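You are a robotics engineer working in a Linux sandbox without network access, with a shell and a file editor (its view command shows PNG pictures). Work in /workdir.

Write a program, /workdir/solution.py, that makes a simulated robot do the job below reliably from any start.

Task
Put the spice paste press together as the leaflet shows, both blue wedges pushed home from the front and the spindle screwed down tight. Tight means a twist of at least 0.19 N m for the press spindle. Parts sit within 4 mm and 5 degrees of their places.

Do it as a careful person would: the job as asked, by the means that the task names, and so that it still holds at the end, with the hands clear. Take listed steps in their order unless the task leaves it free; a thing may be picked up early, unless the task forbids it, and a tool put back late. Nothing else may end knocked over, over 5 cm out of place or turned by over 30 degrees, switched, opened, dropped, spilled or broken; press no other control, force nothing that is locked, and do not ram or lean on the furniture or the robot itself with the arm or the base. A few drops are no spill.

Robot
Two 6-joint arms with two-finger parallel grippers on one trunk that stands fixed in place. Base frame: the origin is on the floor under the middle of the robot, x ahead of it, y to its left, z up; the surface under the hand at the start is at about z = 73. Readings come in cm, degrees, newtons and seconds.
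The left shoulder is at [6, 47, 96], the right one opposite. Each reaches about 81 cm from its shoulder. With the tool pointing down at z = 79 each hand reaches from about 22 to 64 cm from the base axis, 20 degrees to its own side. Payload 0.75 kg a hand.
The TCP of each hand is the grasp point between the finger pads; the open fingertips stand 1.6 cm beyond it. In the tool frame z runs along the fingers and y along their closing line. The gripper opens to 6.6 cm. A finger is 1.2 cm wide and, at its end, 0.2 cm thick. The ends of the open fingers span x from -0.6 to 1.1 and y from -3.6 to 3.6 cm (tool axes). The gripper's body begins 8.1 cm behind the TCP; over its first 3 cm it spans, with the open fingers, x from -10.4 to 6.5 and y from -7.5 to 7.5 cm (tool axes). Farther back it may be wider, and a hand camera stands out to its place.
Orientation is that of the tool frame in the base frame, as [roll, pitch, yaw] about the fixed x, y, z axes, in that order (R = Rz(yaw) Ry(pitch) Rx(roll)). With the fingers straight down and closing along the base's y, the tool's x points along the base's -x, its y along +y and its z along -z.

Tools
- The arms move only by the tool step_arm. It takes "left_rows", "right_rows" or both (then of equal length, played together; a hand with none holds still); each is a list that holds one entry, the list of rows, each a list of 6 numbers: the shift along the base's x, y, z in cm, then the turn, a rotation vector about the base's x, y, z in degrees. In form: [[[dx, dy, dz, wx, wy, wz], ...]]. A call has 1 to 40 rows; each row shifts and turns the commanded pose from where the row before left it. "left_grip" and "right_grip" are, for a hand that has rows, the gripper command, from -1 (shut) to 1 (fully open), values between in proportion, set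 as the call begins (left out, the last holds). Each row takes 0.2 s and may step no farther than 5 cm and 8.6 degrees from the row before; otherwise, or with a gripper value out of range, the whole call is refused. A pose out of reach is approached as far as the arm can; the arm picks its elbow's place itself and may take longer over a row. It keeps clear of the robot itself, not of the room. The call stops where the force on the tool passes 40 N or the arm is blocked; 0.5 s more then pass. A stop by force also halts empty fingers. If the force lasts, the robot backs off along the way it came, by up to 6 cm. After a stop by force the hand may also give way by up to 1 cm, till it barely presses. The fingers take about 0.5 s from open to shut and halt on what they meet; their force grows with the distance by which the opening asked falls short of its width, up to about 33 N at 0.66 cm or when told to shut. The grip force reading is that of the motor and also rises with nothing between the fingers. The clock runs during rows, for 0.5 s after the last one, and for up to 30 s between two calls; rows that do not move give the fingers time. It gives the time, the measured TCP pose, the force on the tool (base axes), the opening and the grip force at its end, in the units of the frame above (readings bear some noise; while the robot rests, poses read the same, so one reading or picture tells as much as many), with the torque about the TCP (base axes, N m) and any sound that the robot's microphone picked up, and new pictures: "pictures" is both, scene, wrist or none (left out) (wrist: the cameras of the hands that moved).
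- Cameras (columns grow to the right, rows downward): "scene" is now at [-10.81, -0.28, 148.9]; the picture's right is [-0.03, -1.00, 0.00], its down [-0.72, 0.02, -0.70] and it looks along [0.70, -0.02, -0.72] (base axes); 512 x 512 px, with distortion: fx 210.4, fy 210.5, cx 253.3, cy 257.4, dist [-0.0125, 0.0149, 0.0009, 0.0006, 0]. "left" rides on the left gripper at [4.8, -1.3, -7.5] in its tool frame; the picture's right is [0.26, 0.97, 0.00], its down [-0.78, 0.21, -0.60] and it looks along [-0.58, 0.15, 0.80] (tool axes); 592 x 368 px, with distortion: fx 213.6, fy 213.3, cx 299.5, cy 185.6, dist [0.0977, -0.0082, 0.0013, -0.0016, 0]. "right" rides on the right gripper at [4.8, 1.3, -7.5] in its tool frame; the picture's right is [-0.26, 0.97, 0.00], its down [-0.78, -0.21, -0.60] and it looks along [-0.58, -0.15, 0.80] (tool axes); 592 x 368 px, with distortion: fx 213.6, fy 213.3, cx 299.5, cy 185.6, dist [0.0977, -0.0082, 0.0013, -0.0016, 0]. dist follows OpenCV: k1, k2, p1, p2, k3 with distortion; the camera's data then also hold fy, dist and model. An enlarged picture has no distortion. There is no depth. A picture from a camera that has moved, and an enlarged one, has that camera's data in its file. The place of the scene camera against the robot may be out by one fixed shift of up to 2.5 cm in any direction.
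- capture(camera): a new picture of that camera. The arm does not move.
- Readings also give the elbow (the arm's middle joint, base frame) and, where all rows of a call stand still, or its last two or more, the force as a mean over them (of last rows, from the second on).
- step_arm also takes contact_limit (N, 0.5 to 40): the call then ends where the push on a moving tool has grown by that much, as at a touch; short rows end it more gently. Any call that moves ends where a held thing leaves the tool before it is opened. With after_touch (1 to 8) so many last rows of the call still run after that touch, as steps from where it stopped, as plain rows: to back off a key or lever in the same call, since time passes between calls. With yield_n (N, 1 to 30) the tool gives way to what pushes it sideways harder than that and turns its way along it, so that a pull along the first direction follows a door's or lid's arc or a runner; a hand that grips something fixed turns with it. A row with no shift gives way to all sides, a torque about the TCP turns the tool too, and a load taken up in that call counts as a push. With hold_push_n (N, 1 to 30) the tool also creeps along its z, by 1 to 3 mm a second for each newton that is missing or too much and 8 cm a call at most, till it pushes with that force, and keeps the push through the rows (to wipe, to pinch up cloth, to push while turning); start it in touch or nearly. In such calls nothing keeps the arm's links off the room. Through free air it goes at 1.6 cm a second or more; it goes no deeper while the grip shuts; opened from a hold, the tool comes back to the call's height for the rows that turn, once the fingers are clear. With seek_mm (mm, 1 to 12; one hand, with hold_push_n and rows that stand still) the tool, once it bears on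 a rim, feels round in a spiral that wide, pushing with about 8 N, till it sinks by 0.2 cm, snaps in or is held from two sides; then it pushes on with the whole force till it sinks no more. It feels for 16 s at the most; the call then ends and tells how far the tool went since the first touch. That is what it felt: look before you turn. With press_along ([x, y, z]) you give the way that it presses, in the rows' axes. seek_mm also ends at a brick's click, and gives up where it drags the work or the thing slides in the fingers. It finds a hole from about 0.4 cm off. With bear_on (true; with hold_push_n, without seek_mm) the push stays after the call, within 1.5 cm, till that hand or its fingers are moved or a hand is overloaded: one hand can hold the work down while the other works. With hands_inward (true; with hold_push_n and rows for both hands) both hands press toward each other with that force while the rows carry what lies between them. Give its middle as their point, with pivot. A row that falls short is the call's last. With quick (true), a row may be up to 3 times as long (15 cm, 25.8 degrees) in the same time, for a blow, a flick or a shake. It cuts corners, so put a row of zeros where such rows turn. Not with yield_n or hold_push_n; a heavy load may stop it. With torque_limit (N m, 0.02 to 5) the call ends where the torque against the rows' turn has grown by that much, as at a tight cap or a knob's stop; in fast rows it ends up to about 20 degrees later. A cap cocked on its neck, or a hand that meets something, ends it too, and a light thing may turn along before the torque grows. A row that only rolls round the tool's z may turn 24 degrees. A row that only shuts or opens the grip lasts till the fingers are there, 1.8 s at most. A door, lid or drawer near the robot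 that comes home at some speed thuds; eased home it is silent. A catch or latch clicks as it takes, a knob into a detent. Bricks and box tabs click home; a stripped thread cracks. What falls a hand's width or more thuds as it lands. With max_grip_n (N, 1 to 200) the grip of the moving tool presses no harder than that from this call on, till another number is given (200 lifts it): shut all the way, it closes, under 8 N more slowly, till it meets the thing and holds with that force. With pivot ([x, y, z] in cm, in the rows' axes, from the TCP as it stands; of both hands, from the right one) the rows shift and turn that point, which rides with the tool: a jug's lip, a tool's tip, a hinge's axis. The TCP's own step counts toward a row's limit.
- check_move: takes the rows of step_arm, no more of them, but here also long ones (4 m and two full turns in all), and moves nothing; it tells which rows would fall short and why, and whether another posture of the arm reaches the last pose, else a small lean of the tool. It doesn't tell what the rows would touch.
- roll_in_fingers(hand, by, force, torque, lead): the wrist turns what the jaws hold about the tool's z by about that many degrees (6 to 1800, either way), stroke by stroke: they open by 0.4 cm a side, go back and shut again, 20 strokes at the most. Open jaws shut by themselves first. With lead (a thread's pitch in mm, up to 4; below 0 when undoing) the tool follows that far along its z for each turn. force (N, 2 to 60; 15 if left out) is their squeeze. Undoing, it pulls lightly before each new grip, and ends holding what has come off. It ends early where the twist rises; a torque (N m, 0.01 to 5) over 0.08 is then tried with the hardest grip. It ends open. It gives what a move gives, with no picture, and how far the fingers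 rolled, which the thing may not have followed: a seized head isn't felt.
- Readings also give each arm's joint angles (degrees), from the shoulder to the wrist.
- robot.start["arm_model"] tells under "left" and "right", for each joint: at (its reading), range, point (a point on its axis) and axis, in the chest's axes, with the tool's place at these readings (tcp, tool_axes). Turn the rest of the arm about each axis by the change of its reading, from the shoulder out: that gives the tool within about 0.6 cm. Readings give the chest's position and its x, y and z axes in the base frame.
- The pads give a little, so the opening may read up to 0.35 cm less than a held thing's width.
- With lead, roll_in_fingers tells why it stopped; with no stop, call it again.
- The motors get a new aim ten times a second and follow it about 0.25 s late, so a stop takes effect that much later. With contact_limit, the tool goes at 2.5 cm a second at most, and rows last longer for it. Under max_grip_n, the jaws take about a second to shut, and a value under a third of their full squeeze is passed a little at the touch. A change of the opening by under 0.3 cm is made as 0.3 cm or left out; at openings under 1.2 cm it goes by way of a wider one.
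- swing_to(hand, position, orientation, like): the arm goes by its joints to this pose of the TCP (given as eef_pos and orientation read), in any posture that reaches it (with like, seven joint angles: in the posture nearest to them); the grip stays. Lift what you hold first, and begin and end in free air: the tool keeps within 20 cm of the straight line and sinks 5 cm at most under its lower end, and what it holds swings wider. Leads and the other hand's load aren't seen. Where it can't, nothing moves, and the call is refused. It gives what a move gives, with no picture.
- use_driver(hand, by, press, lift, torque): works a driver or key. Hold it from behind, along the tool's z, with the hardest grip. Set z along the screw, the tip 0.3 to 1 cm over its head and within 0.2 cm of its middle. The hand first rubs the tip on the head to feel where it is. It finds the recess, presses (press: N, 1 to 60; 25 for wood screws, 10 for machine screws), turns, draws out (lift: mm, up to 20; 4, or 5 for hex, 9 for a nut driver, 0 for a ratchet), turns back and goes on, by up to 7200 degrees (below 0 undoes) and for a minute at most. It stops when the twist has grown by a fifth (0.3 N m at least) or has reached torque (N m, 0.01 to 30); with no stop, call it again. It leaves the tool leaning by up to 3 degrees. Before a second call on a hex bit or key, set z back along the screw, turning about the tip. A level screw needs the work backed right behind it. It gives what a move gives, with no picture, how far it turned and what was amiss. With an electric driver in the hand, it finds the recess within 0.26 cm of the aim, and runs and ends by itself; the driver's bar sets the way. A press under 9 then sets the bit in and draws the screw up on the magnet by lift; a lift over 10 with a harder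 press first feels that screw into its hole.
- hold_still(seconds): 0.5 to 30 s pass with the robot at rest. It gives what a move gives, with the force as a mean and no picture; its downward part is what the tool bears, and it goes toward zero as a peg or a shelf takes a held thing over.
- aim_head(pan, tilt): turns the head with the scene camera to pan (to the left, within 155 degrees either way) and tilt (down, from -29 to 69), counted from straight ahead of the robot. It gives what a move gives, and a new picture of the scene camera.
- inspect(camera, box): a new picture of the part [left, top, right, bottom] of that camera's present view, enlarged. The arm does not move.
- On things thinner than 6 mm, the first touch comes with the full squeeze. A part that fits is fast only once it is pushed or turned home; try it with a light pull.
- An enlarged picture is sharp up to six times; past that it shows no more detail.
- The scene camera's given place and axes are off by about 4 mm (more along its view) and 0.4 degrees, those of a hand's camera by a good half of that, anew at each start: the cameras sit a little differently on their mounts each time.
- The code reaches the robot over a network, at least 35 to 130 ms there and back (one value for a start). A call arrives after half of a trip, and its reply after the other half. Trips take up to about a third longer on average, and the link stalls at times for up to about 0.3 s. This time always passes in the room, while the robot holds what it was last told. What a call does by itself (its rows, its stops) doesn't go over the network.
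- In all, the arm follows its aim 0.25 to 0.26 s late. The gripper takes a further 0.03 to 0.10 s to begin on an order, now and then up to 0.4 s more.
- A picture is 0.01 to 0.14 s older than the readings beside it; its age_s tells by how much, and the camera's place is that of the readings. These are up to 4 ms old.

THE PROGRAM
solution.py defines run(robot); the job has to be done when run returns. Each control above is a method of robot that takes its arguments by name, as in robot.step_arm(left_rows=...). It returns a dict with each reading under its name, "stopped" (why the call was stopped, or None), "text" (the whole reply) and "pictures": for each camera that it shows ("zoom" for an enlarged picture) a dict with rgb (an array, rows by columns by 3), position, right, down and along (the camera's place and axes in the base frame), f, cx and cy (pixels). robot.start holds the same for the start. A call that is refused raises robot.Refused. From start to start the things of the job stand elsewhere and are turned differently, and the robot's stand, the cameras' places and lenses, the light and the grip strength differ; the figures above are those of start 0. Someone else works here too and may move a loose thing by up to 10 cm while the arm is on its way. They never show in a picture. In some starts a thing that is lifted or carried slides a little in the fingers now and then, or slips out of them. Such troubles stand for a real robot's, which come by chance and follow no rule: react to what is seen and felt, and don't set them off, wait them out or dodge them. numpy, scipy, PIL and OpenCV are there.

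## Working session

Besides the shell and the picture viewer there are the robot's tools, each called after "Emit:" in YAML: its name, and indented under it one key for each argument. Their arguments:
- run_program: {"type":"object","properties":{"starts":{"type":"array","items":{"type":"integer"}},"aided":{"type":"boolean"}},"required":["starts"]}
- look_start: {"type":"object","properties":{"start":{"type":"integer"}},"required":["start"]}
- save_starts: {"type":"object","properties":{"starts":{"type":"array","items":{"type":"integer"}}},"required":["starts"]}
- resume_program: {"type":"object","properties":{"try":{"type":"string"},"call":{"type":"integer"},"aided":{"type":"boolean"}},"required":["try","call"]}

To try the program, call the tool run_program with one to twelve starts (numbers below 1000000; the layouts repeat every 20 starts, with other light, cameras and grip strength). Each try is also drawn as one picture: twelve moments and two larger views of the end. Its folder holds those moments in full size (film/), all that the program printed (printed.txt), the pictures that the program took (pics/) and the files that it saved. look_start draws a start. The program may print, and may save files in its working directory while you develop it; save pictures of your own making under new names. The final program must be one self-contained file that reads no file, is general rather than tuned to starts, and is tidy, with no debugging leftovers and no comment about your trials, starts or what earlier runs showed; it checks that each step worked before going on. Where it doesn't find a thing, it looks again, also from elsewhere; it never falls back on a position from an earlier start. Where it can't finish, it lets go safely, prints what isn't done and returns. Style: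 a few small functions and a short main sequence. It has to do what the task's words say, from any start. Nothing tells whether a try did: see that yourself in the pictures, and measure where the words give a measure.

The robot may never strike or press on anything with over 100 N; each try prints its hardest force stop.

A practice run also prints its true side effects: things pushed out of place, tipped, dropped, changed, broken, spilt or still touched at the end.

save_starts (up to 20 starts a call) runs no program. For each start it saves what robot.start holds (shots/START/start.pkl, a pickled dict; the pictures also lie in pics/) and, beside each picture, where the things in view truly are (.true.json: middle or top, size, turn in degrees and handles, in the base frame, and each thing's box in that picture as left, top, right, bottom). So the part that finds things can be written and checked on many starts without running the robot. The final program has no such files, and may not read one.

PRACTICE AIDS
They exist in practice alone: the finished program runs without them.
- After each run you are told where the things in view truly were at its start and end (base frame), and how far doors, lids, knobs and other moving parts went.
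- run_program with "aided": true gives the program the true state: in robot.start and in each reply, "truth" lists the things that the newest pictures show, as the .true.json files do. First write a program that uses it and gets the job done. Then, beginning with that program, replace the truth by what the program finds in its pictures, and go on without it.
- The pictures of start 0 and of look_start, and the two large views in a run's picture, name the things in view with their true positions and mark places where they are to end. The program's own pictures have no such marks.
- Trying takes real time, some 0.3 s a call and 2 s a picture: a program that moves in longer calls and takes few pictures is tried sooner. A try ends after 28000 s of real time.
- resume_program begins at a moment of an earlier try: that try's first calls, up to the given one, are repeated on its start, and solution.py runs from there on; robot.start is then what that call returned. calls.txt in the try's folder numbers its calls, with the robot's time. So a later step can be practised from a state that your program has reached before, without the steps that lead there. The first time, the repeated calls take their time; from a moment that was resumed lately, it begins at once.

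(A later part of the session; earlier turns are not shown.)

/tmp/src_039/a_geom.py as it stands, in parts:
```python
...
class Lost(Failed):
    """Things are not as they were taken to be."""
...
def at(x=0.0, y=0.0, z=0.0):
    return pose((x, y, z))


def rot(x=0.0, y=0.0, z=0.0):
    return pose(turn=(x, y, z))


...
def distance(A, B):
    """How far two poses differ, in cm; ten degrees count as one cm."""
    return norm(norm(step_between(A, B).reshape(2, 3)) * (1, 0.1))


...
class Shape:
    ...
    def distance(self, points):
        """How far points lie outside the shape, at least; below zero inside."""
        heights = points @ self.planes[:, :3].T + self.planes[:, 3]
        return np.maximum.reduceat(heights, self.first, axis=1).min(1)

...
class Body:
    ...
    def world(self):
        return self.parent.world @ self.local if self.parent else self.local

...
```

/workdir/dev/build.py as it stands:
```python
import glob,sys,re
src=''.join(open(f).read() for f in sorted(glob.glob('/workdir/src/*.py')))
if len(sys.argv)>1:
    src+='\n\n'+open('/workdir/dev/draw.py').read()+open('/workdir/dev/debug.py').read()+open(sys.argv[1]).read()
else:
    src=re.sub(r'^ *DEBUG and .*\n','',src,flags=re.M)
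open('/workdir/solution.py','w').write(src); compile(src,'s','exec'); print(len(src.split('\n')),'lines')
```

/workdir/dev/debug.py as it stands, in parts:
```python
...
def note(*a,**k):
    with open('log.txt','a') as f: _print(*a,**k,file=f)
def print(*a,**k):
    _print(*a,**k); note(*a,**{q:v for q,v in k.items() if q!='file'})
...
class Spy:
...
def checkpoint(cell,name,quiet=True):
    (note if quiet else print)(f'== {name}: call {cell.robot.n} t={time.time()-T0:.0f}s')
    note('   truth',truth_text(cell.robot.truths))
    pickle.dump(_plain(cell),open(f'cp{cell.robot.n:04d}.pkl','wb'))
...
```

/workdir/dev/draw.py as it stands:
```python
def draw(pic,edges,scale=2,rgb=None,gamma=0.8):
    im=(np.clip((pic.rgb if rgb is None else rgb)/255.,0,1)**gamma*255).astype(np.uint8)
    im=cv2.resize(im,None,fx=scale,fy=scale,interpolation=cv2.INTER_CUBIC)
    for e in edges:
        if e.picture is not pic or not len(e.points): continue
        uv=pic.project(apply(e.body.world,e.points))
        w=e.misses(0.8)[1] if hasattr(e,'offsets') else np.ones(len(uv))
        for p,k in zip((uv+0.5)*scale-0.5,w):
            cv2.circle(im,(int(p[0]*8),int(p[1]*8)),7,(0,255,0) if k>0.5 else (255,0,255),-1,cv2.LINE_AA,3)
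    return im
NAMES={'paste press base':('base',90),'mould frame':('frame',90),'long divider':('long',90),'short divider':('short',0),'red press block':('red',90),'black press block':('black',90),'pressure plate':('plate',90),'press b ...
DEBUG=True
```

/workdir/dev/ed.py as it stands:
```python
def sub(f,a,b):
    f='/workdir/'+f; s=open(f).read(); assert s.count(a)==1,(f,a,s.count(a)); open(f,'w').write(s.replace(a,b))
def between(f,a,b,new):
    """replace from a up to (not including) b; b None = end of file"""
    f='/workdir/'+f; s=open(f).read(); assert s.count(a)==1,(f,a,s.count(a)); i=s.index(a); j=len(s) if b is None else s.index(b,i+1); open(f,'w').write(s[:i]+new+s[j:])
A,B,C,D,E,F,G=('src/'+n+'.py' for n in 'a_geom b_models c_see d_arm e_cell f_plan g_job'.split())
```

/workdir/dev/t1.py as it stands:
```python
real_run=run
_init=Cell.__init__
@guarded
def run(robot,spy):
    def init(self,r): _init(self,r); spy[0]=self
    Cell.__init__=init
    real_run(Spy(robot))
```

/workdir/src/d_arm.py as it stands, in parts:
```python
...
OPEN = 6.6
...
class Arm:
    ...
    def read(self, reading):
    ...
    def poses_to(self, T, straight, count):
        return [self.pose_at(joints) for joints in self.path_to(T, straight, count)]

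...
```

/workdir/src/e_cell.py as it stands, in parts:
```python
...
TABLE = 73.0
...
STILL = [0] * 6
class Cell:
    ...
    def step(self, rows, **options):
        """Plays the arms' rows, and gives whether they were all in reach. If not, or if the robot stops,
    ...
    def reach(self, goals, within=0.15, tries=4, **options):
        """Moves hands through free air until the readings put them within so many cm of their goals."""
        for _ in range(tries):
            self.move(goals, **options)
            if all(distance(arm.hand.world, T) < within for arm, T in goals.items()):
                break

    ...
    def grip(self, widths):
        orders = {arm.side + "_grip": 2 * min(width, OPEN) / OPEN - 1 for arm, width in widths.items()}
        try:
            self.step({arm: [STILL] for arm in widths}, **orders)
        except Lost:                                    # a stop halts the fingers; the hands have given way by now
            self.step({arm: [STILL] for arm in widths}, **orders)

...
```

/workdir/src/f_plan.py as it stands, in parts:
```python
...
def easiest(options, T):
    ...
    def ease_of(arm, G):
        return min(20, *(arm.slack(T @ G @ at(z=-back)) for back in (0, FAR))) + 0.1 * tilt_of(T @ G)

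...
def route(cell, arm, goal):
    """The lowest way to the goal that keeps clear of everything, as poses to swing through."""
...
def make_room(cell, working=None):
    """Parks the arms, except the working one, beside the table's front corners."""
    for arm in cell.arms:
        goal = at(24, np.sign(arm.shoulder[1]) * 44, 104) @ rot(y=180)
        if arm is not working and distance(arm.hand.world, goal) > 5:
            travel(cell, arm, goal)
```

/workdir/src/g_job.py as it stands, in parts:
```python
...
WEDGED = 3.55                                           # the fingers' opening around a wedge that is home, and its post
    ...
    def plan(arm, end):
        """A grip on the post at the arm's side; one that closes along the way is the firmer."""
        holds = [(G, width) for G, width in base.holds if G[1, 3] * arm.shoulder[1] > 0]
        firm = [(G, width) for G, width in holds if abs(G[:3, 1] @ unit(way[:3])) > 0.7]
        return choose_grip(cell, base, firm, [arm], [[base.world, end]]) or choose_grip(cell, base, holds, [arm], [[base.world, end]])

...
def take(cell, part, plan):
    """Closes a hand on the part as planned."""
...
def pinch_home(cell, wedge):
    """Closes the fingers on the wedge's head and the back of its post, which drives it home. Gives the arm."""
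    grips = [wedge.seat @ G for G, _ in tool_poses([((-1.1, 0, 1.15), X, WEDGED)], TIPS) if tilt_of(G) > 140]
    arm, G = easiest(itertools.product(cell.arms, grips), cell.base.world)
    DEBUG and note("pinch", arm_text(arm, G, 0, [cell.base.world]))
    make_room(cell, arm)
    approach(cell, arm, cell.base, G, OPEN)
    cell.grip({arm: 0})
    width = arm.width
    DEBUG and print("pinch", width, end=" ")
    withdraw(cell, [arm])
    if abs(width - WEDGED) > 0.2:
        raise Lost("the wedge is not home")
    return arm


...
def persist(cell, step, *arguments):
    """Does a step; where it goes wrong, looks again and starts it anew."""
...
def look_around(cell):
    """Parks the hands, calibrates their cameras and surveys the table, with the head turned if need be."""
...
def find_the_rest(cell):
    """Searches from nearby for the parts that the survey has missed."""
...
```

```bash
cd /workdir; python3 - <<'EOF'
exec(open('/workdir/dev/ed.py').read())
sub(G,"(-1.1, 0, 1.15), X, WEDGED","(-1.1, 0, 1.25), X, WEDGED")
sub(F,"return min(20, *(arm.slack","return min(16, *(arm.slack")
open('/workdir/dev/t5.py','w').write('''# whole job with injected drops
VICTIMS={}; RNG=[None]
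_pick,_travel=pick,travel
def fall(cell,arm):
    part=arm.held; VICTIMS.pop(part)
    print(f'DROP {part.name} from {part.world[2,3]-TABLE:.1f} call {cell.robot.n}')
    cell.step({arm:[STILL]*4},**{arm.side+'_grip':2*min(OPEN,arm.width+0.9)/OPEN-1})
    cell.reach({arm:at(z=3)@arm.hand.world},within=2,tries=1)
    cell.grip({arm:0})
    raise Lost('injected drop')
def pick(cell,part,plan):
    rng=RNG[0]
    if VICTIMS.get(part)!='lift': return _pick(cell,part,plan)
    arm,part.origin=plan[0],plan[3][0]
    make_room(cell,arm); take(cell,part,plan)
    cell.reach({arm:at(z=rng.uniform(2,4.5))@arm.hand.world},within=1,tries=1,pace=1.5)
    cell.reach({arm:at(*rng.normal(0,0.15,2))@arm.hand.world@rot(*rng.normal(0,1.5,3))},within=1,tries=1,pace=1.5)
    fall(cell,arm)
def travel(cell,arm,goal):
    if not arm.held or VICTIMS.get(arm.held)!='way': return _travel(cell,arm,goal)
    poses=[arm.hand.world]+route(cell,arm,goal)
    k=max(range(1,len(poses)),key=lambda k:distance(poses[k-1],poses[k]))
    for T in poses[1:k]: cell.reach({arm:T},within=1,tries=2,straight=False)
    cell.reach({arm:arm.poses_to(poses[k],False,20)[int(RNG[0].integers(1,12))]},within=1,tries=1,straight=False)
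    fall(cell,arm)
@guarded
def run(robot,spy):
    cell=spy[0]=Cell(Spy(robot))
    rng=RNG[0]=np.random.default_rng(int(robot.start['left_eef_pos'][0]*100)+SEED)
    for k in (rng.choice([1,2]),rng.choice([3,4,5,6,9,10]),rng.choice([0,7,8]),11): VICTIMS[cell.parts[k]]=rng.choice(['lift','way'],p=(0.4,0.6))
    look_around(cell); find_the_rest(cell); note()
    steps=[(mount,p) for p in cell.parts]+[(tighten,cell.parts[-1]),(put_back,)]+[(mount,p) for p in cell.parts[-3:-1]]
    for k,s in enumerate(steps):
        name=s[-1].name if len(s)>1 else 'back'
        try: persist(cell,*s); checkpoint(cell,'done '+name)
        except Failed as e:
            print('FAILED',name,e); checkpoint(cell,'failed '+name); persist(cell,let_go)
            if k in (0,8) or k>=11: break
    persist(cell,let_go)
SEED=1
''')
sub('dev/debug.py',"    (note if quiet else print)(f'== {name}","    note(f'== {name}")
EOF
python3 dev/build.py dev/t5.py
```

```text
1941 lines
```

Emit:
run_program:
  starts: [10,11,12,13,14,15,16,17,18,19]
  aided: true

```text
start 10: the program ran to its end; ended at 1769 s after 1151 calls; force stops 0; side effects: none; picture: runs/040_start10/film.png
truly, at the start (base frame, cm): paste press base middle [52.0, 7.0, 80.7], turned -90.0 degrees; mould frame middle [64.2, 42.5, 75.5], turned -90.0 degrees; long divider middle [54.5, 42.5, 75.5], turned -90.0 degrees; short divider middle [48.8, 42.5, 75.5], turned -90.0 degrees; red press block middle [48.8, -12.5, 76.1], turned -2.0 degrees; red press block middle [48.3, -27.3, 76.1], turned -2.0 degrees; black press block middle [48.6, -19.9, 76.1], turned -2.0 degrees; black press block middle [48.0, -34.7, 76.1], turned -2.0 degrees; pressure plate middle [65.6, -24.2, 74.9], turned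 -92.0 degrees; press beam middle [57.1, -23.9, 74.9], turned -92.0 degrees; locking wedge middle [51.9, 30.0, 74.7], turned -90.0 degrees; locking wedge middle [51.9, 24.8, 74.7], turned -90.0 degrees; press spindle middle [64.5, 27.0, 77.9], turned -90.0 degrees
truly, at the end (base frame, cm): paste press base middle [51.1, 7.1, 80.7], turned -90.0 degrees; mould frame middle [51.1, 7.2, 78.2], turned -90.0 degrees; long divider middle [54.0, 42.6, 76.7], turned -93.0 degrees; short divider middle [51.1, 7.3, 78.2], turned 0.0 degrees; red press block middle [53.4, 10.6, 78.8], turned 90.0 degrees; red press block middle [48.8, 10.7, 78.8], turned -90.0 degrees; black press block middle [53.5, 3.9, 78.8], turned -90.0 degrees; black press block middle [48.9, 3.7, 78.8], turned -90.0 degrees; pressure plate middle [51.1, 7.1, 82.2], turned 90.0 degrees; press beam middle [51.0, 7.2, 85.3], turned -90.0 degrees; locking wedge middle [51.2, -3.0, 87.1], turned -90.0 degrees; locking wedge middle [51.2, 17.1, 87.1], turned -90.0 degrees; press spindle middle [51.0, 7.2, 86.6], turned 149.0 degrees
truly, parts that move: second towel arm turns from 0 (shut) to 122 (open) degrees: 77 at the start, 77 to 77 on the way, 77 at the end; lowest towel arm turns from 0 (shut) to 122 (open) degrees: 42 at the start, 42 to 42 on the way, 42 at the end
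DROP mould frame from 4.0 call 69
Looking again: injected drop
mould:1 DROP long divider from 2.7 call 149
Looking again: injected drop
Looking again: the long divider is not where it was
gone: long divider
FAILED long divider no way was found to hold the long divider
short:1 red b:1 red b:1 DROP black block from 6.7 call 364
Looking again: injected drop
gone: long divider
black:1 Looking again: the right camera does not show what it should
gone: black block
gone: long divider
Looking again: stopped in row 11 (right hand): the held thing left the tool
gone: long divider
black:1 press:1 beam:1 wedge:2 pinch 3.52 wedge:1 pinch 3.52 DROP spindle from 5.2 call 885
Looking again: injected drop
gone: long divider
spind:1 tight True -0.72 -0.70 pinch 3.52 pinch 3.52

start 11: the program ran to its end; ended at 1538 s after 983 calls; force stops 0; side effects: none; picture: runs/040_start11/film.png
truly, at the start (base frame, cm): paste press base middle [57.0, 2.0, 80.7], turned -90.0 degrees; mould frame middle [69.2, 37.5, 75.5], turned -90.0 degrees; long divider middle [59.5, 37.5, 75.5], turned -90.0 degrees; short divider middle [53.8, 37.5, 75.5], turned -90.0 degrees; red press block middle [55.2, -17.7, 76.1], turned -7.0 degrees; red press block middle [53.4, -32.4, 76.1], turned -7.0 degrees; black press block middle [54.3, -25.1, 76.1], turned -7.0 degrees; black press block middle [52.5, -39.7, 76.1], turned -7.0 degrees; pressure plate middle [70.9, -30.7, 74.9], turned -97.0 degrees; press beam middle [62.5, -29.7, 74.9], turned -97.0 degrees; locking wedge middle [56.9, 25.0, 74.7], turned -90.0 degrees; locking wedge middle [56.9, 19.8, 74.7], turned -90.0 degrees; press spindle middle [69.5, 22.0, 77.9], turned -90.0 degrees; parts board middle [63.0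, 31.5, 75.4], turned -90.0 degrees
truly, at the end (base frame, cm): paste press base middle [33.2, 1.4, 80.7], turned -97.0 degrees; mould frame middle [33.2, 1.4, 78.2], turned -97.0 degrees; short divider middle [33.3, 1.4, 78.2], turned -7.0 degrees; red press block middle [31.4, 5.0, 78.8], turned 83.0 degrees; black press block middle [35.1, -2.2, 78.8], turned -96.0 degrees; black press block middle [30.6, -1.6, 78.8], turned 83.0 degrees; pressure plate middle [33.3, 1.3, 82.2], turned 83.0 degrees; press beam middle [33.2, 1.5, 85.3], turned -97.0 degrees; locking wedge middle [32.2, -8.5, 87.1], turned -97.0 degrees; locking wedge middle [34.5, 11.5, 87.1], turned -97.0 degrees; press spindle middle [33.2, 1.5, 86.6], turned -156.0 degrees
truly, parts that move: second towel arm turns from 0 (shut) to 122 (open) degrees: 77 at the start, 77 to 77 on the way, 77 at the end; lowest towel arm turns from 0 (shut) to 122 (open) degrees: 42 at the start, 42 to 42 on the way, 42 at the end
mould:1 DROP long divider from 11.0 call 94
Looking again: injected drop
long :2 short:1 red b:1 red b:1 DROP black block from 3.9 call 349
Looking again: injected drop
black:1 black:1 DROP pressure plate from 3.2 call 476
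Looking again: injected drop
press:1 beam:1 wedge:1 pinch 3.55 wedge:1 pinch 3.55 DROP spindle from 10.6 call 779
Looking again: injected drop
spind:1 tight True -0.70 -0.68 The press is not back where it stood: no way was found to hold the base.
pinch 3.55 pinch 3.51

start 12: the program ran to its end; ended at 1685 s after 1229 calls; force stops 0; side effects: none; picture: runs/040_start12/film.png
truly, at the start (base frame, cm): paste press base middle [52.0, 2.0, 80.7], turned -90.0 degrees; mould frame middle [64.2, 37.5, 75.5], turned -90.0 degrees; long divider middle [54.5, 37.5, 75.5], turned -90.0 degrees; short divider middle [48.8, 37.5, 75.5], turned -90.0 degrees; red press block middle [49.3, -16.4, 76.1], turned 0.0 degrees; red press block middle [49.3, -31.2, 76.1], turned 0.0 degrees; black press block middle [49.3, -23.8, 76.1], turned 0.0 degrees; black press block middle [49.3, -38.6, 76.1], turned 0.0 degrees; pressure plate middle [66.5, -27.5, 74.9], turned -90.0 degrees; press beam middle [58.0, -27.5, 74.9], turned -90.0 degrees; locking wedge middle [51.9, 25.0, 74.7], turned -90.0 degrees; locking wedge middle [51.9, 19.8, 74.7], turned -90.0 degrees; press spindle middle [64.5, 22.0, 77.9], turned -90.0 degrees; parts board middle [58.0, 31.5, 75.4], turned -90.0 degrees; parts board middle [58.0, -27.5, 73.4], turned -90.0 degrees
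truly, at the end (base frame, cm): paste press base middle [34.7, 2.3, 80.7], turned -90.0 degrees; mould frame middle [34.6, 2.2, 78.2], turned -90.0 degrees; short divider middle [34.6, 2.3, 78.2], turned 0.0 degrees; red press block middle [37.0, 5.8, 78.8], turned 90.0 degrees; red press block middle [32.3, 5.6, 78.8], turned -90.0 degrees; black press block middle [32.3, -1.3, 78.8], turned -90.0 degrees; pressure plate middle [34.8, 2.4, 82.2], turned 90.0 degrees; press beam middle [34.6, 2.3, 85.0], turned 90.0 degrees; locking wedge middle [52.8, 25.2, 74.5], turned -164.0 degrees; locking wedge middle [34.6, 12.4, 87.1], turned -90.0 degrees; press spindle middle [34.5, 2.4, 86.5], turned -30.0 degrees
truly, parts that move: second towel arm turns from 0 (shut) to 122 (open) degrees: 77 at the start, 77 to 77 on the way, 77 at the end; lowest towel arm turns from 0 (shut) to 122 (open) degrees: 42 at the start, 42 to 42 on the way, 42 at the end
mould:1 long :1 DROP short divider from 3.8 call 140
Looking again: injected drop
Looking again: the left camera does not show what it should
gone: short divider
Looking again: the fingers missed the short divider
gone: short divider
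Looking again: the left hand did not get where it was sent
Looking again: the left camera does not show what it should
short:1 red b:1 red b:1 black:1 black:1 press:1 DROP beam from 2.9 call 642
Looking again: injected drop
beam:1 Looking again: the wedge is not where it was
Looking again: the wedge is not where it was
Looking again: the wedge is not where it was
Looking again: the wedge is not where it was
Looking again: the wedge is not where it was
Looking again: the wedge is not where it was
FAILED wedge it went wrong again and again
Looking again: the wedge is not where it was
gone: wedge
wedge:1 pinch 3.52 DROP spindle from 5.3 call 943
Looking again: injected drop
spind:1   seat 0.21 free 0.70 [ 0.05 -0.04 -1.26 -0.16  1.04  0.75]
Looking again: the spindle is not on its seat
spind:1   seat 0.39 free 0.69 [-0.04  0.07 -1.25  0.43  0.29 -0.38]
Looking again: the spindle is not on its seat
spind:1   seat 0.38 free 0.71 [ 0.02  0.05 -1.25  0.97 -0.35  0.05]
Looking again: the spindle is not on its seat
spind:1   seat 0.42 free 0.70 [-0.07  0.11 -1.26  0.51 -0.38  0.48]
Looking again: the spindle is not on its seat
spind:1   seat 0.39 free 0.67 [-0.08 -0.01 -1.28 -0.73  0.21 -1.79]
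Looking again: the spindle is not on its seat
FAILED spindle it went wrong again and again

start 13: the program ran to its end; ended at 1962 s after 1229 calls; force stops 0; side effects: none; picture: runs/040_start13/film.png
truly, at the start (base frame, cm): paste press base middle [52.0, -3.0, 80.7], turned -90.0 degrees; mould frame middle [64.2, 32.5, 75.5], turned -90.0 degrees; long divider middle [54.5, 32.5, 75.5], turned -90.0 degrees; short divider middle [48.8, 32.5, 75.5], turned -90.0 degrees; red press block middle [49.4, -24.4, 76.1], turned -2.0 degrees; red press block middle [49.0, -39.2, 76.1], turned -2.0 degrees; black press block middle [49.2, -31.8, 76.1], turned -2.0 degrees; black press block middle [48.8, -46.6, 76.1], turned -2.0 degrees; pressure plate middle [66.3, -35.9, 74.9], turned -92.0 degrees; press beam middle [57.8, -35.7, 74.9], turned -92.0 degrees; locking wedge middle [51.9, 20.0, 74.7], turned -90.0 degrees; locking wedge middle [51.9, 14.8, 74.7], turned -90.0 degrees; press spindle middle [64.5, 17.0, 77.9], turned -90.0 degrees; parts board middle [57.8, -35.7, 73.4], turned -92.0 degrees; parts board middle [58.0, 26.5, 75.4], turned -90.0 degrees
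truly, at the end (base frame, cm): paste press base middle [50.9, -3.1, 80.7], turned -89.0 degrees; mould frame middle [50.9, -3.1, 78.2], turned -89.0 degrees; long divider middle [45.4, 16.9, 74.0], turned -9.0 degrees; short divider middle [50.8, -3.1, 78.2], turned 1.0 degrees; red press block middle [48.6, 0.4, 78.8], turned -89.0 degrees; red press block middle [53.0, 0.5, 78.8], turned -89.0 degrees; black press block middle [48.6, -6.5, 78.8], turned -89.0 degrees; pressure plate middle [50.8, -3.1, 82.2], turned 92.0 degrees; press beam middle [50.8, -3.1, 85.3], turned 91.0 degrees; locking wedge middle [50.7, 6.9, 87.1], turned -89.0 degrees; locking wedge middle [51.2, -13.0, 87.1], turned -89.0 degrees; press spindle middle [50.8, -3.1, 86.6], turned -89.0 degrees
truly, parts that move: second towel arm turns from 0 (shut) to 122 (open) degrees: 77 at the start, 77 to 77 on the way, 77 at the end; lowest towel arm turns from 0 (shut) to 122 (open) degrees: 42 at the start, 42 to 42 on the way, 42 at the end
mould:1 DROP long divider from 19.0 call 120
Looking again: injected drop
gone: wedge
FAILED long divider no way was found to hold the long divider
short:1 Looking again: the red block is not where it was
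gone: red block
gone: long divider
gone: wedge
red b:1 red b:1 DROP black block from 3.2 call 376
Looking again: injected drop
gone: long divider
gone: wedge
black:1 black:1 press:1 DROP beam from 4.3 call 608
Looking again: injected drop
gone: long divider
gone: wedge
beam:1 wedge:1 pinch 3.54 wedge:1 pinch 3.54 DROP spindle from 6.9 call 862
Looking again: injected drop
gone: long divider
spind:1 tight True -0.71 -0.66 The press is not back where it stood: the base could not be moved.
gone: long divider
pinch 3.55 pinch 3.54

start 14: the program ran to its end; ended at 1717 s after 1094 calls; force stops 0; side effects: none; picture: runs/040_start14/film.png
truly, at the start (base frame, cm): paste press base middle [57.0, 2.0, 80.7], turned -90.0 degrees; mould frame middle [69.2, 37.5, 75.5], turned -90.0 degrees; long divider middle [59.5, 37.5, 75.5], turned -90.0 degrees; short divider middle [53.8, 37.5, 75.5], turned -90.0 degrees; red press block middle [54.4, -20.3, 76.1], turned -1.0 degrees; red press block middle [54.1, -35.0, 76.1], turned -1.0 degrees; black press block middle [54.3, -27.7, 76.1], turned -1.0 degrees; black press block middle [54.0, -42.4, 76.1], turned -1.0 degrees; pressure plate middle [71.4, -31.7, 74.9], turned -91.0 degrees; press beam middle [62.9, -31.5, 74.9], turned -91.0 degrees; locking wedge middle [56.9, 25.0, 74.7], turned -90.0 degrees; locking wedge middle [56.9, 19.8, 74.7], turned -90.0 degrees; press spindle middle [69.5, 22.0, 77.9], turned -90.0 degrees; parts board middle [63.0, 31.5, 75.4], turned -90.0 degrees
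truly, at the end (base frame, cm): paste press base middle [55.4, 2.0, 80.7], turned -90.0 degrees; mould frame middle [55.4, 1.9, 78.2], turned -90.0 degrees; long divider middle [59.4, 37.5, 75.5], turned -90.0 degrees; short divider middle [55.3, 2.0, 78.2], turned -180.0 degrees; red press block middle [57.7, 5.5, 78.8], turned 90.0 degrees; red press block middle [53.1, 5.5, 78.8], turned -90.0 degrees; black press block middle [53.2, -1.4, 78.8], turned 90.0 degrees; pressure plate middle [55.4, 2.0, 82.2], turned -90.0 degrees; press beam middle [55.4, 2.0, 85.3], turned -90.0 degrees; locking wedge middle [55.4, 12.0, 87.1], turned -90.0 degrees; locking wedge middle [55.6, -8.0, 87.1], turned -90.0 degrees; press spindle middle [55.4, 2.0, 86.6], turned -149.0 degrees
truly, parts that move: second towel arm turns from 0 (shut) to 122 (open) degrees: 77 at the start, 77 to 77 on the way, 77 at the end; lowest towel arm turns from 0 (shut) to 122 (open) degrees: 42 at the start, 42 to 42 on the way, 42 at the end
mould:1 DROP long divider from 3.0 call 96
Looking again: injected drop
FAILED long divider no way was found to hold the long divider
short:1 Looking again: stopped in row 3 (right hand): the held thing left the tool
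gone: long divider
red b:1 red b:2 DROP black block from 2.8 call 339
Looking again: injected drop
gone: long divider
black:1 black:1 DROP pressure plate from 10.7 call 485
Looking again: injected drop
gone: long divider
press:1 beam:1 wedge:1 pinch 3.54 wedge:1 pinch 3.54 DROP spindle from 3.6 call 791
Looking again: injected drop
gone: long divider
spind:1 tight True -0.73 -0.68 pinch 3.54 pinch 3.54

start 15: the program ran to its end; ended at 1097 s after 803 calls; force stops 0; side effects: none; picture: runs/040_start15/film.png
truly, at the start (base frame, cm): paste press base middle [52.0, 2.0, 80.7], turned -90.0 degrees; mould frame middle [64.2, 37.5, 75.5], turned -90.0 degrees; long divider middle [54.5, 37.5, 75.5], turned -90.0 degrees; short divider middle [48.8, 37.5, 75.5], turned -90.0 degrees; red press block middle [49.3, -16.4, 76.1], turned 0.0 degrees; red press block middle [49.3, -31.2, 76.1], turned 0.0 degrees; black press block middle [49.3, -23.8, 76.1], turned 0.0 degrees; black press block middle [49.3, -38.6, 76.1], turned 0.0 degrees; pressure plate middle [66.5, -27.5, 74.9], turned -90.0 degrees; press beam middle [58.0, -27.5, 74.9], turned -90.0 degrees; locking wedge middle [51.9, 25.0, 74.7], turned -90.0 degrees; locking wedge middle [51.9, 19.8, 74.7], turned -90.0 degrees; press spindle middle [64.5, 22.0, 77.9], turned -90.0 degrees; parts board middle [58.0, 31.5, 75.4], turned -90.0 degrees
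truly, at the end (base frame, cm): paste press base middle [33.6, 2.9, 80.7], turned -90.0 degrees; mould frame middle [33.6, 3.0, 78.2], turned -91.0 degrees; red press block middle [31.3, 6.5, 78.8], turned -90.0 degrees; black press block middle [31.3, -0.4, 78.8], turned 89.0 degrees; pressure plate middle [33.7, 3.0, 82.2], turned 90.0 degrees; press beam middle [33.6, 2.9, 85.3], turned 90.0 degrees; locking wedge middle [33.6, -7.1, 87.1], turned -90.0 degrees; locking wedge middle [33.7, 12.9, 87.1], turned -90.0 degrees; press spindle middle [59.3, 5.2, 76.1], turned 106.0 degrees
truly, parts that move: second towel arm turns from 0 (shut) to 122 (open) degrees: 77 at the start, 77 to 77 on the way, 77 at the end; lowest towel arm turns from 0 (shut) to 122 (open) degrees: 42 at the start, 42 to 42 on the way, 42 at the end
DROP mould frame from 14.9 call 52
Looking again: injected drop
mould:1 long :1 DROP short divider from 6.7 call 177
Looking again: injected drop
short:1 red b:1 red b:1 black:1 DROP black block from 3.4 call 415
Looking again: injected drop
black:1 press:2 beam:1 wedge:1 pinch 3.52 wedge:1 pinch 3.52 DROP spindle from 9.2 call 774
Looking again: injected drop
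FAILED spindle no way was found to hold the spindle

start 16: the program ran to its end; ended at 1605 s after 1209 calls; force stops 0; side effects: none; picture: runs/040_start16/film.png
truly, at the start (base frame, cm): paste press base middle [52.0, 2.0, 80.7], turned -90.0 degrees; mould frame middle [64.2, 37.5, 75.5], turned -90.0 degrees; long divider middle [54.5, 37.5, 75.5], turned -90.0 degrees; short divider middle [48.8, 37.5, 75.5], turned -90.0 degrees; red press block middle [49.3, -16.4, 76.1], turned 0.0 degrees; red press block middle [49.3, -31.2, 76.1], turned 0.0 degrees; black press block middle [49.3, -23.8, 76.1], turned 0.0 degrees; black press block middle [49.3, -38.6, 76.1], turned 0.0 degrees; pressure plate middle [66.5, -27.5, 74.9], turned -90.0 degrees; press beam middle [58.0, -27.5, 74.9], turned -90.0 degrees; locking wedge middle [51.9, 25.0, 74.7], turned -90.0 degrees; locking wedge middle [51.9, 19.8, 74.7], turned -90.0 degrees; press spindle middle [64.5, 22.0, 77.9], turned -90.0 degrees; parts board middle [58.0, 31.5, 75.4], turned -90.0 degrees; parts board middle [58.0, -27.5, 73.4], turned -90.0 degrees
truly, at the end (base frame, cm): paste press base middle [33.8, 3.1, 80.7], turned -90.0 degrees; mould frame middle [33.8, 3.0, 78.2], turned 90.0 degrees; short divider middle [33.9, 3.1, 78.2], turned 180.0 degrees; red press block middle [36.1, 6.6, 78.8], turned 90.0 degrees; red press block middle [31.5, 6.6, 78.8], turned -90.0 degrees; black press block middle [31.7, -0.4, 78.8], turned 89.0 degrees; pressure plate middle [33.7, 3.1, 82.2], turned 90.0 degrees; press beam middle [33.8, 3.1, 85.0], turned -90.0 degrees; locking wedge middle [33.7, -6.9, 87.1], turned -91.0 degrees; locking wedge middle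 [33.9, 13.1, 87.1], turned -90.0 degrees; press spindle middle [33.8, 3.1, 86.5], turned 90.0 degrees
truly, parts that move: second towel arm turns from 0 (shut) to 122 (open) degrees: 77 at the start, 77 to 77 on the way, 77 at the end; lowest towel arm turns from 0 (shut) to 122 (open) degrees: 42 at the start, 42 to 42 on the way, 42 at the end
DROP mould frame from 11.4 call 52
Looking again: injected drop
mould:1 long :1 DROP short divider from 12.6 call 196
Looking again: injected drop
short:1 red b:1 red b:1 black:1 black:2 press:1 Looking again: stopped in row 2 (right hand): the held thing left the tool
beam:1 DROP wedge from 5.3 call 760
Looking again: injected drop
wedge:1 pinch 3.54 wedge:1 pinch 3.54 DROP spindle from 13.8 call 939
Looking again: injected drop
spind:1   seat 0.40 free 0.74 [-0.09  0.06 -1.22 -0.17  0.94 -0.74]
Looking again: the spindle is not on its seat
spind:1   seat 0.37 free 0.72 [-0.11  0.04 -1.25 -0.03  0.39 -0.25]
Looking again: the spindle is not on its seat
spind:1   seat 0.42 free 0.73 [-0.07  0.06 -1.23 -0.3   0.72 -0.63]
Looking again: the spindle is not on its seat
spind:1   seat 0.40 free 0.72 [-0.08  0.07 -1.24 -0.45  0.79 -0.86]
Looking again: the spindle is not on its seat
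spind:1   seat 0.42 free 0.73 [ 0.04 -0.03 -1.24  0.43  0.49 -0.01]
Looking again: the spindle is not on its seat
FAILED spindle it went wrong again and again

start 17: the program ran to its end; ended at 1467 s after 992 calls; force stops 0; side effects: none; picture: runs/040_start17/film.png
truly, at the start (base frame, cm): paste press base middle [57.0, 2.0, 80.7], turned -90.0 degrees; mould frame middle [69.2, 37.5, 75.5], turned -90.0 degrees; long divider middle [59.5, 37.5, 75.5], turned -90.0 degrees; short divider middle [53.8, 37.5, 75.5], turned -90.0 degrees; red press block middle [55.0, -19.9, 76.1], turned -8.0 degrees; red press block middle [53.0, -34.5, 76.1], turned -8.0 degrees; black press block middle [54.0, -27.2, 76.1], turned -8.0 degrees; black press block middle [52.0, -41.9, 76.1], turned -8.0 degrees; pressure plate middle [70.5, -33.2, 74.9], turned -98.0 degrees; press beam middle [62.1, -32.0, 74.9], turned -98.0 degrees; locking wedge middle [56.9, 25.0, 74.7], turned -90.0 degrees; locking wedge middle [56.9, 19.8, 74.7], turned -90.0 degrees; press spindle middle [69.5, 22.0, 77.9], turned -90.0 degrees
truly, at the end (base frame, cm): paste press base middle [56.1, 2.1, 80.7], turned -91.0 degrees; mould frame middle [56.2, 2.2, 78.2], turned -91.0 degrees; long divider middle [54.7, 20.8, 74.0], turned -47.0 degrees; short divider middle [56.2, 2.3, 78.2], turned -1.0 degrees; red press block middle [53.9, 5.7, 78.8], turned -91.0 degrees; black press block middle [54.0, -1.0, 78.8], turned -91.0 degrees; pressure plate middle [56.2, 2.2, 82.2], turned 89.0 degrees; press beam middle [56.1, 2.2, 85.3], turned -91.0 degrees; locking wedge middle [56.4, 12.1, 87.1], turned -90.0 degrees; locking wedge middle [56.1, -7.9,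 87.1], turned -91.0 degrees; press spindle middle [56.1, 2.2, 86.6], turned -151.0 degrees
truly, parts that move: second towel arm turns from 0 (shut) to 122 (open) degrees: 77 at the start, 77 to 77 on the way, 77 at the end; lowest towel arm turns from 0 (shut) to 122 (open) degrees: 42 at the start, 42 to 42 on the way, 42 at the end
mould:1 DROP long divider from 10.1 call 91
Looking again: injected drop
FAILED long divider no way was found to hold the long divider
short:1 red b:1 red b:1 DROP black block from 4.0 call 267
Looking again: injected drop
gone: long divider
black:1 black:1 DROP pressure plate from 3.4 call 416
Looking again: injected drop
gone: long divider
press:1 beam:2 wedge:2 pinch 3.53 wedge:1 pinch 3.56 DROP spindle from 11.0 call 736
Looking again: injected drop
gone: long divider
spind:2 tight True -0.71 -0.67 pinch 3.53 pinch 3.53

start 18: the program ran to its end; ended at 1567 s after 1130 calls; force stops 0; side effects: none; picture: runs/040_start18/film.png
truly, at the start (base frame, cm): paste press base middle [52.0, 2.0, 80.7], turned -90.0 degrees; mould frame middle [64.2, 37.5, 75.5], turned -90.0 degrees; long divider middle [54.5, 37.5, 75.5], turned -90.0 degrees; short divider middle [48.8, 37.5, 75.5], turned -90.0 degrees; red press block middle [49.3, -16.4, 76.1], turned 0.0 degrees; red press block middle [49.3, -31.2, 76.1], turned 0.0 degrees; black press block middle [49.3, -23.8, 76.1], turned 0.0 degrees; black press block middle [49.3, -38.6, 76.1], turned 0.0 degrees; pressure plate middle [66.5, -27.5, 74.9], turned -90.0 degrees; press beam middle [58.0, -27.5, 74.9], turned -90.0 degrees; locking wedge middle [51.9, 25.0, 74.7], turned -90.0 degrees; locking wedge middle [51.9, 19.8, 74.7], turned -90.0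 degrees; press spindle middle [64.5, 22.0, 77.9], turned -90.0 degrees; parts board middle [58.0, -27.5, 73.4], turned -90.0 degrees
truly, at the end (base frame, cm): paste press base middle [32.6, 2.9, 80.7], turned -90.0 degrees; mould frame middle [32.7, 2.9, 78.2], turned -90.0 degrees; short divider middle [37.6, 34.2, 73.2], turned -42.0 degrees; red press block middle [30.3, 6.3, 78.8], turned 90.0 degrees; red press block middle [34.9, 6.3, 78.8], turned 90.0 degrees; black press block middle [30.5, -0.5, 78.8], turned -90.0 degrees; black press block middle [35.0, -0.4, 78.8], turned -90.0 degrees; pressure plate middle [32.7, 2.9, 82.2], turned 90.0 degrees; press beam middle [32.6, 2.9, 85.0], turned 90.0 degrees; locking wedge middle [32.7, -7.0, 87.1], turned -90.0 degrees; locking wedge middle [32.7, 12.8, 87.1], turned -90.0 degrees; press spindle middle [32.6, 3.0, 86.5], turned -150.0 degrees
truly, parts that move: second towel arm turns from 0 (shut) to 122 (open) degrees: 77 at the start, 77 to 77 on the way, 77 at the end; lowest towel arm turns from 0 (shut) to 122 (open) degrees: 42 at the start, 42 to 42 on the way, 42 at the end
mould:1 long :1 DROP short divider from 10.4 call 138
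Looking again: injected drop
FAILED short divider no way was found to hold the short divider
Looking again: the red block is not where it was
gone: red block
gone: short divider
DROP red block from 15.9 call 223
Looking again: injected drop
red b:1 red b:1 black:1 black:1 press:1 DROP beam from 12.6 call 568
Looking again: injected drop
beam:1 wedge:1 pinch 3.54 wedge:1 pinch 3.54 DROP spindle from 3.3 call 815
Looking again: injected drop
gone: short divider
spind:1   seat 0.36 free 0.77 [ 0.01  0.09 -1.23  0.97  0.17 -0.01]
Looking again: the spindle is not on its seat
gone: short divider
spind:1   seat 0.44 free 0.72 [ 0.06 -0.02 -1.23 -0.05  0.1   0.17]
Looking again: the spindle is not on its seat
gone: short divider
spind:1   seat 0.39 free 0.71 [ 0.01 -0.01 -1.24 -0.55  0.43 -1.36]
Looking again: the spindle is not on its seat
gone: short divider
spind:1   seat 0.45 free 0.72 [-0.08  0.04 -1.2  -0.76  0.69 -0.91]
Looking again: the spindle is not on its seat
spind:1   seat 0.41 free 0.74 [-0.03 -0.03 -1.22 -0.79  1.08 -0.6 ]
Looking again: the spindle is not on its seat
FAILED spindle it went wrong again and again

start 19: the program ran to its end; ended at 1615 s after 1019 calls; force stops 0; side effects: none; picture: runs/040_start19/film.png
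truly, at the start (base frame, cm): paste press base middle [52.0, 2.0, 80.7], turned -90.0 degrees; mould frame middle [64.2, 37.5, 75.5], turned -90.0 degrees; long divider middle [54.5, 37.5, 75.5], turned -90.0 degrees; short divider middle [48.8, 37.5, 75.5], turned -90.0 degrees; red press block middle [49.3, -16.4, 76.1], turned 0.0 degrees; red press block middle [49.3, -31.2, 76.1], turned 0.0 degrees; black press block middle [49.3, -23.8, 76.1], turned 0.0 degrees; black press block middle [49.3, -38.6, 76.1], turned 0.0 degrees; pressure plate middle [66.5, -27.5, 74.9], turned -90.0 degrees; press beam middle [58.0, -27.5, 74.9], turned -90.0 degrees; locking wedge middle [51.9, 25.0, 74.7], turned -90.0 degrees; locking wedge middle [51.9, 19.8, 74.7], turned -90.0 degrees; press spindle middle [64.5, 22.0, 77.9], turned -90.0 degrees; parts board middle [58.0, -27.5, 73.4], turned -90.0 degrees; parts board middle [58.0, 31.5, 75.4], turned -90.0 degrees
truly, at the end (base frame, cm): paste press base middle [51.1, 2.1, 80.7], turned -90.0 degrees; mould frame middle [51.2, 2.1, 78.2], turned -90.0 degrees; long divider middle [56.4, 37.6, 74.8], turned -90.0 degrees; short divider middle [51.1, 2.1, 78.2], turned 180.0 degrees; red press block middle [53.5, 5.6, 78.8], turned 90.0 degrees; red press block middle [48.8, 5.5, 78.8], turned -90.0 degrees; black press block middle [48.9, -1.3, 78.8], turned -90.0 degrees; pressure plate middle [51.1, 2.2, 82.2], turned 90.0 degrees; press beam middle [51.1, 2.2, 85.3], turned -90.0 degrees; locking wedge middle [51.2, -7.9, 87.1], turned -90.0 degrees; locking wedge middle [51.2, 12.1, 87.1], turned -90.0 degrees; press spindle middle [51.1, 2.2, 86.6], turned -90.0 degrees
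truly, parts that move: second towel arm turns from 0 (shut) to 122 (open) degrees: 77 at the start, 77 to 77 on the way, 77 at the end; lowest towel arm turns from 0 (shut) to 122 (open) degrees: 42 at the start, 42 to 42 on the way, 42 at the end
DROP mould frame from 2.6 call 49
Looking again: injected drop
mould:1 DROP long divider from 3.3 call 139
Looking again: injected drop
FAILED long divider no way was found to hold the long divider
short:1 red b:1 red b:1 DROP black block from 3.2 call 325
Looking again: injected drop
gone: long divider
black:1 black:1 press:1 beam:2 wedge:1 pinch 3.53 wedge:1 pinch 3.53 DROP spindle from 3.2 call 756
Looking again: injected drop
gone: long divider
spind:1 tight True -0.70 -0.70 pinch 3.53 pinch 3.53
```

```bash
cd /workdir
for s in 10 13 14 17 19; do echo "--- $s"; grep -A14 "DROP long" runs/040_start$s/log.txt | grep -v -e look@ -e truth -e "== lost" -e Looking | cut -c1-150 | head -6; done; echo "--- 18"; grep -A14 "DROP short" runs/040_start18/log.txt | grep -v -e look@ -e truth -e "== lost" -e Looking| cut -c1-150 | head -6;  echo "--- 15"; grep -A14 "DROP spin" runs/040_start15/log.txt | grep -v -e look@ -e truth -e "== lost" -e Looking| cut -c1-150 | head -6; for s in 12 16 18 13; do echo "--- beam $s"; grep -A50 -e "DROP beam" -e "held thing left" runs/040_start$s/log.txt | grep -e search -e "^     [01]" -e "^grip" | cut -c1-170 | head -8; done
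```

```text
--- 10
DROP long divider from 2.7 call 149
  search long divider call 177 at [70.93 21.05 74.75]
     1.16 [71.34 21.65 74.83] tilt 131 [(1.37, 0.7, 133), (0.96, 0.56, 95)]
     1.16 [71.33 21.3  74.81] tilt 129 [(1.29, 0.56, 92), (1.02, 0.54, 91)]
     1.12 [70.87 21.56 75.13] tilt 127 [(1.34, 0.52, 93), (0.91, 0.5, 91)]
  search long divider call 180 at [53.46 43.79 75.63]
--- 13
DROP long divider from 19.0 call 120
   !! call 121 step_arm ['heard: thud']
gone: wedge
  search long divider call 147 at [72.89 12.16 74.51]
     1.20 [72.19 13.68 75.17] tilt 131 [(1.42, 0.75, 68), (0.98, 0.53, 94)]
     1.14 [71.96 12.   74.96] tilt 142 [(1.48, 0.73, 126), (0.81, 0.34, 59)]
--- 14
DROP long divider from 3.0 call 96
  search long divider call 124 at [61.6  37.16 74.52]
     1.35 [60.89 36.81 75.04] tilt 178 [(1.36, 0.78, 131), (1.34, 0.75, 86)]
     1.35 [60.91 36.82 75.04] tilt 178 [(1.36, 0.78, 130), (1.34, 0.75, 84)]
     1.34 [60.9  36.81 75.03] tilt 178 [(1.35, 0.77, 131), (1.34, 0.74, 88)]
FAILED long divider no way was found to hold the long divider
--- 17
DROP long divider from 10.1 call 91
  search long divider call 119 at [76.27 36.   74.05]
     1.38 [77.26 33.63 73.22] tilt 133 [(1.58, 0.77, 99), (1.18, 0.64, 101)]
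     1.38 [77.46 34.77 73.06] tilt 133 [(1.57, 0.77, 99), (1.18, 0.67, 98)]
     1.36 [77.41 37.18 73.1 ] tilt 133 [(1.56, 0.76, 101), (1.17, 0.65, 93)]
FAILED long divider no way was found to hold the long divider
--- 19
DROP long divider from 3.3 call 139
  search long divider call 167 at [71.43 15.53 74.69]
     1.12 [73.08 15.58 74.86] tilt 49 [(1.27, 0.56, 133), (0.98, 0.59, 100)]
     1.11 [70.75 15.48 75.79] tilt 129 [(1.3, 0.66, 132), (0.91, 0.51, 96)]
     1.09 [71.75 16.45 76.45] tilt 81 [(1.18, 0.66, 151), (1.01, 0.56, 112)]
  search long divider call 170 at [54.47 36.43 75.21]
--- 18
DROP short divider from 10.4 call 138
  search short divider call 166 at [74.19 44.75 73.52]
     0.98 [73.83 40.51 73.97] tilt 146 [(0.92, 0.52, 121), (1.05, 0.58, 54)]
     0.98 [74.77 44.17 74.42] tilt 39 [(0.97, 0.57, 112), (1.0, 0.51, 53)]
     0.96 [74.93 44.19 74.27] tilt 39 [(0.96, 0.52, 80), (0.96, 0.49, 50)]
  search short divider call 169 at [73.59 13.03 74.04]
--- 15
DROP spindle from 9.2 call 774
  search spindle call 802 at [59.69  4.63 74.74]
     1.14 [59.63  4.77 76.06] tilt 179 [(1.14, 0.72, 134), (1.14, 0.69, 122)]
     1.14 [59.63  4.77 76.06] tilt 179 [(1.13, 0.72, 134), (1.14, 0.69, 121)]
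     1.13 [59.63  4.77 76.06] tilt 179 [(1.13, 0.71, 136), (1.14, 0.69, 121)]
FAILED spindle no way was found to hold the spindle
--- beam 12
  search beam call 671 at [ 57.44 -27.84  74.72]
     1.30 [ 57.64 -27.92  74.52] tilt 180 [(1.5, 0.82, 292), (1.09, 0.63, 186)]
     1.30 [ 57.59 -27.89  74.58] tilt 180 [(1.49, 0.82, 300), (1.1, 0.64, 192)]
     1.29 [ 57.67 -27.92  74.5 ] tilt 180 [(1.5, 0.82, 284), (1.08, 0.62, 185)]
grip beam right at [ 0.    5.24 -0.24] x [0.   0.71 0.71] z [ 0.   -0.71  0.71] q [  -0.   58.   65.   51.   70. -114.] [30. 36. 84. 87. 57. 68.] cost 3.34
grip beam left at [ 0.   -0.35  2.3 ] x [0. 1. 0.] z [ 0.  0. -1.] q [-34.  41.  82. -84.  49. -68.] [-57.  41.  65.  -1.  73.  33.] cost 0.65
grip wedge left at [-2.32  0.    2.07] x [0.92 0.   0.38] z [ 0.38  0.   -0.92] q [-31.  38. 100.  30.  27. 119.] [-71.  54.  41.  21.  78. 107.] cost 2.21
--- beam 16
  search beam call 676 at [ 58.59 -28.07  74.68]
     1.32 [ 58.5  -28.04  74.77] tilt 180 [(1.52, 0.83, 367), (1.12, 0.65, 223)]
     1.32 [ 58.52 -28.05  74.75] tilt 180 [(1.52, 0.83, 364), (1.12, 0.65, 222)]
     1.32 [ 58.52 -28.04  74.75] tilt 180 [(1.52, 0.83, 364), (1.11, 0.64, 222)]
grip beam right at [ 0.   -5.24 -0.24] x [ 0.   -0.71  0.71] z [0.   0.71 0.71] q [   2.   56.   71.   48.   64. -116.] [35. 34. 89. 85. 50. 67.] cost 2.67
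grip beam left at [ 0.   -0.35  2.3 ] x [0. 1. 0.] z [ 0.  0. -1.] q [-33.  39.  85. -87.  50. 113.] [-57.  39.  69.  -3.  72.  33.] cost 0.65
grip wedge left at [-1.66  0.    2.29] x [-0.97  0.   -0.26] z [ 0.26  0.   -0.97] q [-28.  38.  95.  10.  35. -40.] [-67.  53.  40.  11.  82. -69.] cost 2.03
--- beam 18
  search short divider call 597 at [77.99 16.89 74.15]
     1.14 [76.43 16.77 75.37] tilt 132 [(1.28, 0.68, 77), (1.0, 0.56, 62)]
     1.11 [76.45 16.07 74.63] tilt 48 [(1.09, 0.67, 62), (1.13, 0.69, 71)]
     1.10 [76.37 16.59 74.7 ] tilt 132 [(1.07, 0.68, 63), (1.14, 0.69, 63)]
  search short divider call 600 at [38.72 33.91 72.82]
     1.33 [38.57 33.81 73.03] tilt 90 [(1.4, 0.83, 158), (1.27, 0.74, 109)]
     1.33 [38.58 33.81 73.02] tilt 90 [(1.4, 0.83, 158), (1.27, 0.74, 110)]
     1.33 [38.57 33.81 73.04] tilt 90 [(1.39, 0.83, 160), (1.26, 0.73, 109)]
--- beam 13
  search long divider call 637 at [45.65 17.88 73.45]
     1.43 [45.27 17.75 73.98] tilt 91 [(1.54, 0.76, 204), (1.31, 0.8, 148)]
     1.42 [45.27 17.75 73.98] tilt 91 [(1.54, 0.76, 205), (1.31, 0.8, 148)]
     1.42 [45.27 17.75 73.98] tilt 91 [(1.54, 0.76, 205), (1.31, 0.8, 148)]
  search beam call 650 at [ 57.86 -34.55  74.6 ]
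     1.14 [ 57.73 -34.5   75.05] tilt 0 [(1.44, 0.81, 382), (0.85, 0.49, 299)]
     1.14 [ 57.73 -34.49  75.05] tilt 0 [(1.43, 0.81, 382), (0.85, 0.49, 297)]
     1.14 [ 57.72 -34.49  75.06] tilt 0 [(1.44, 0.81, 382), (0.85, 0.49, 297)]
```

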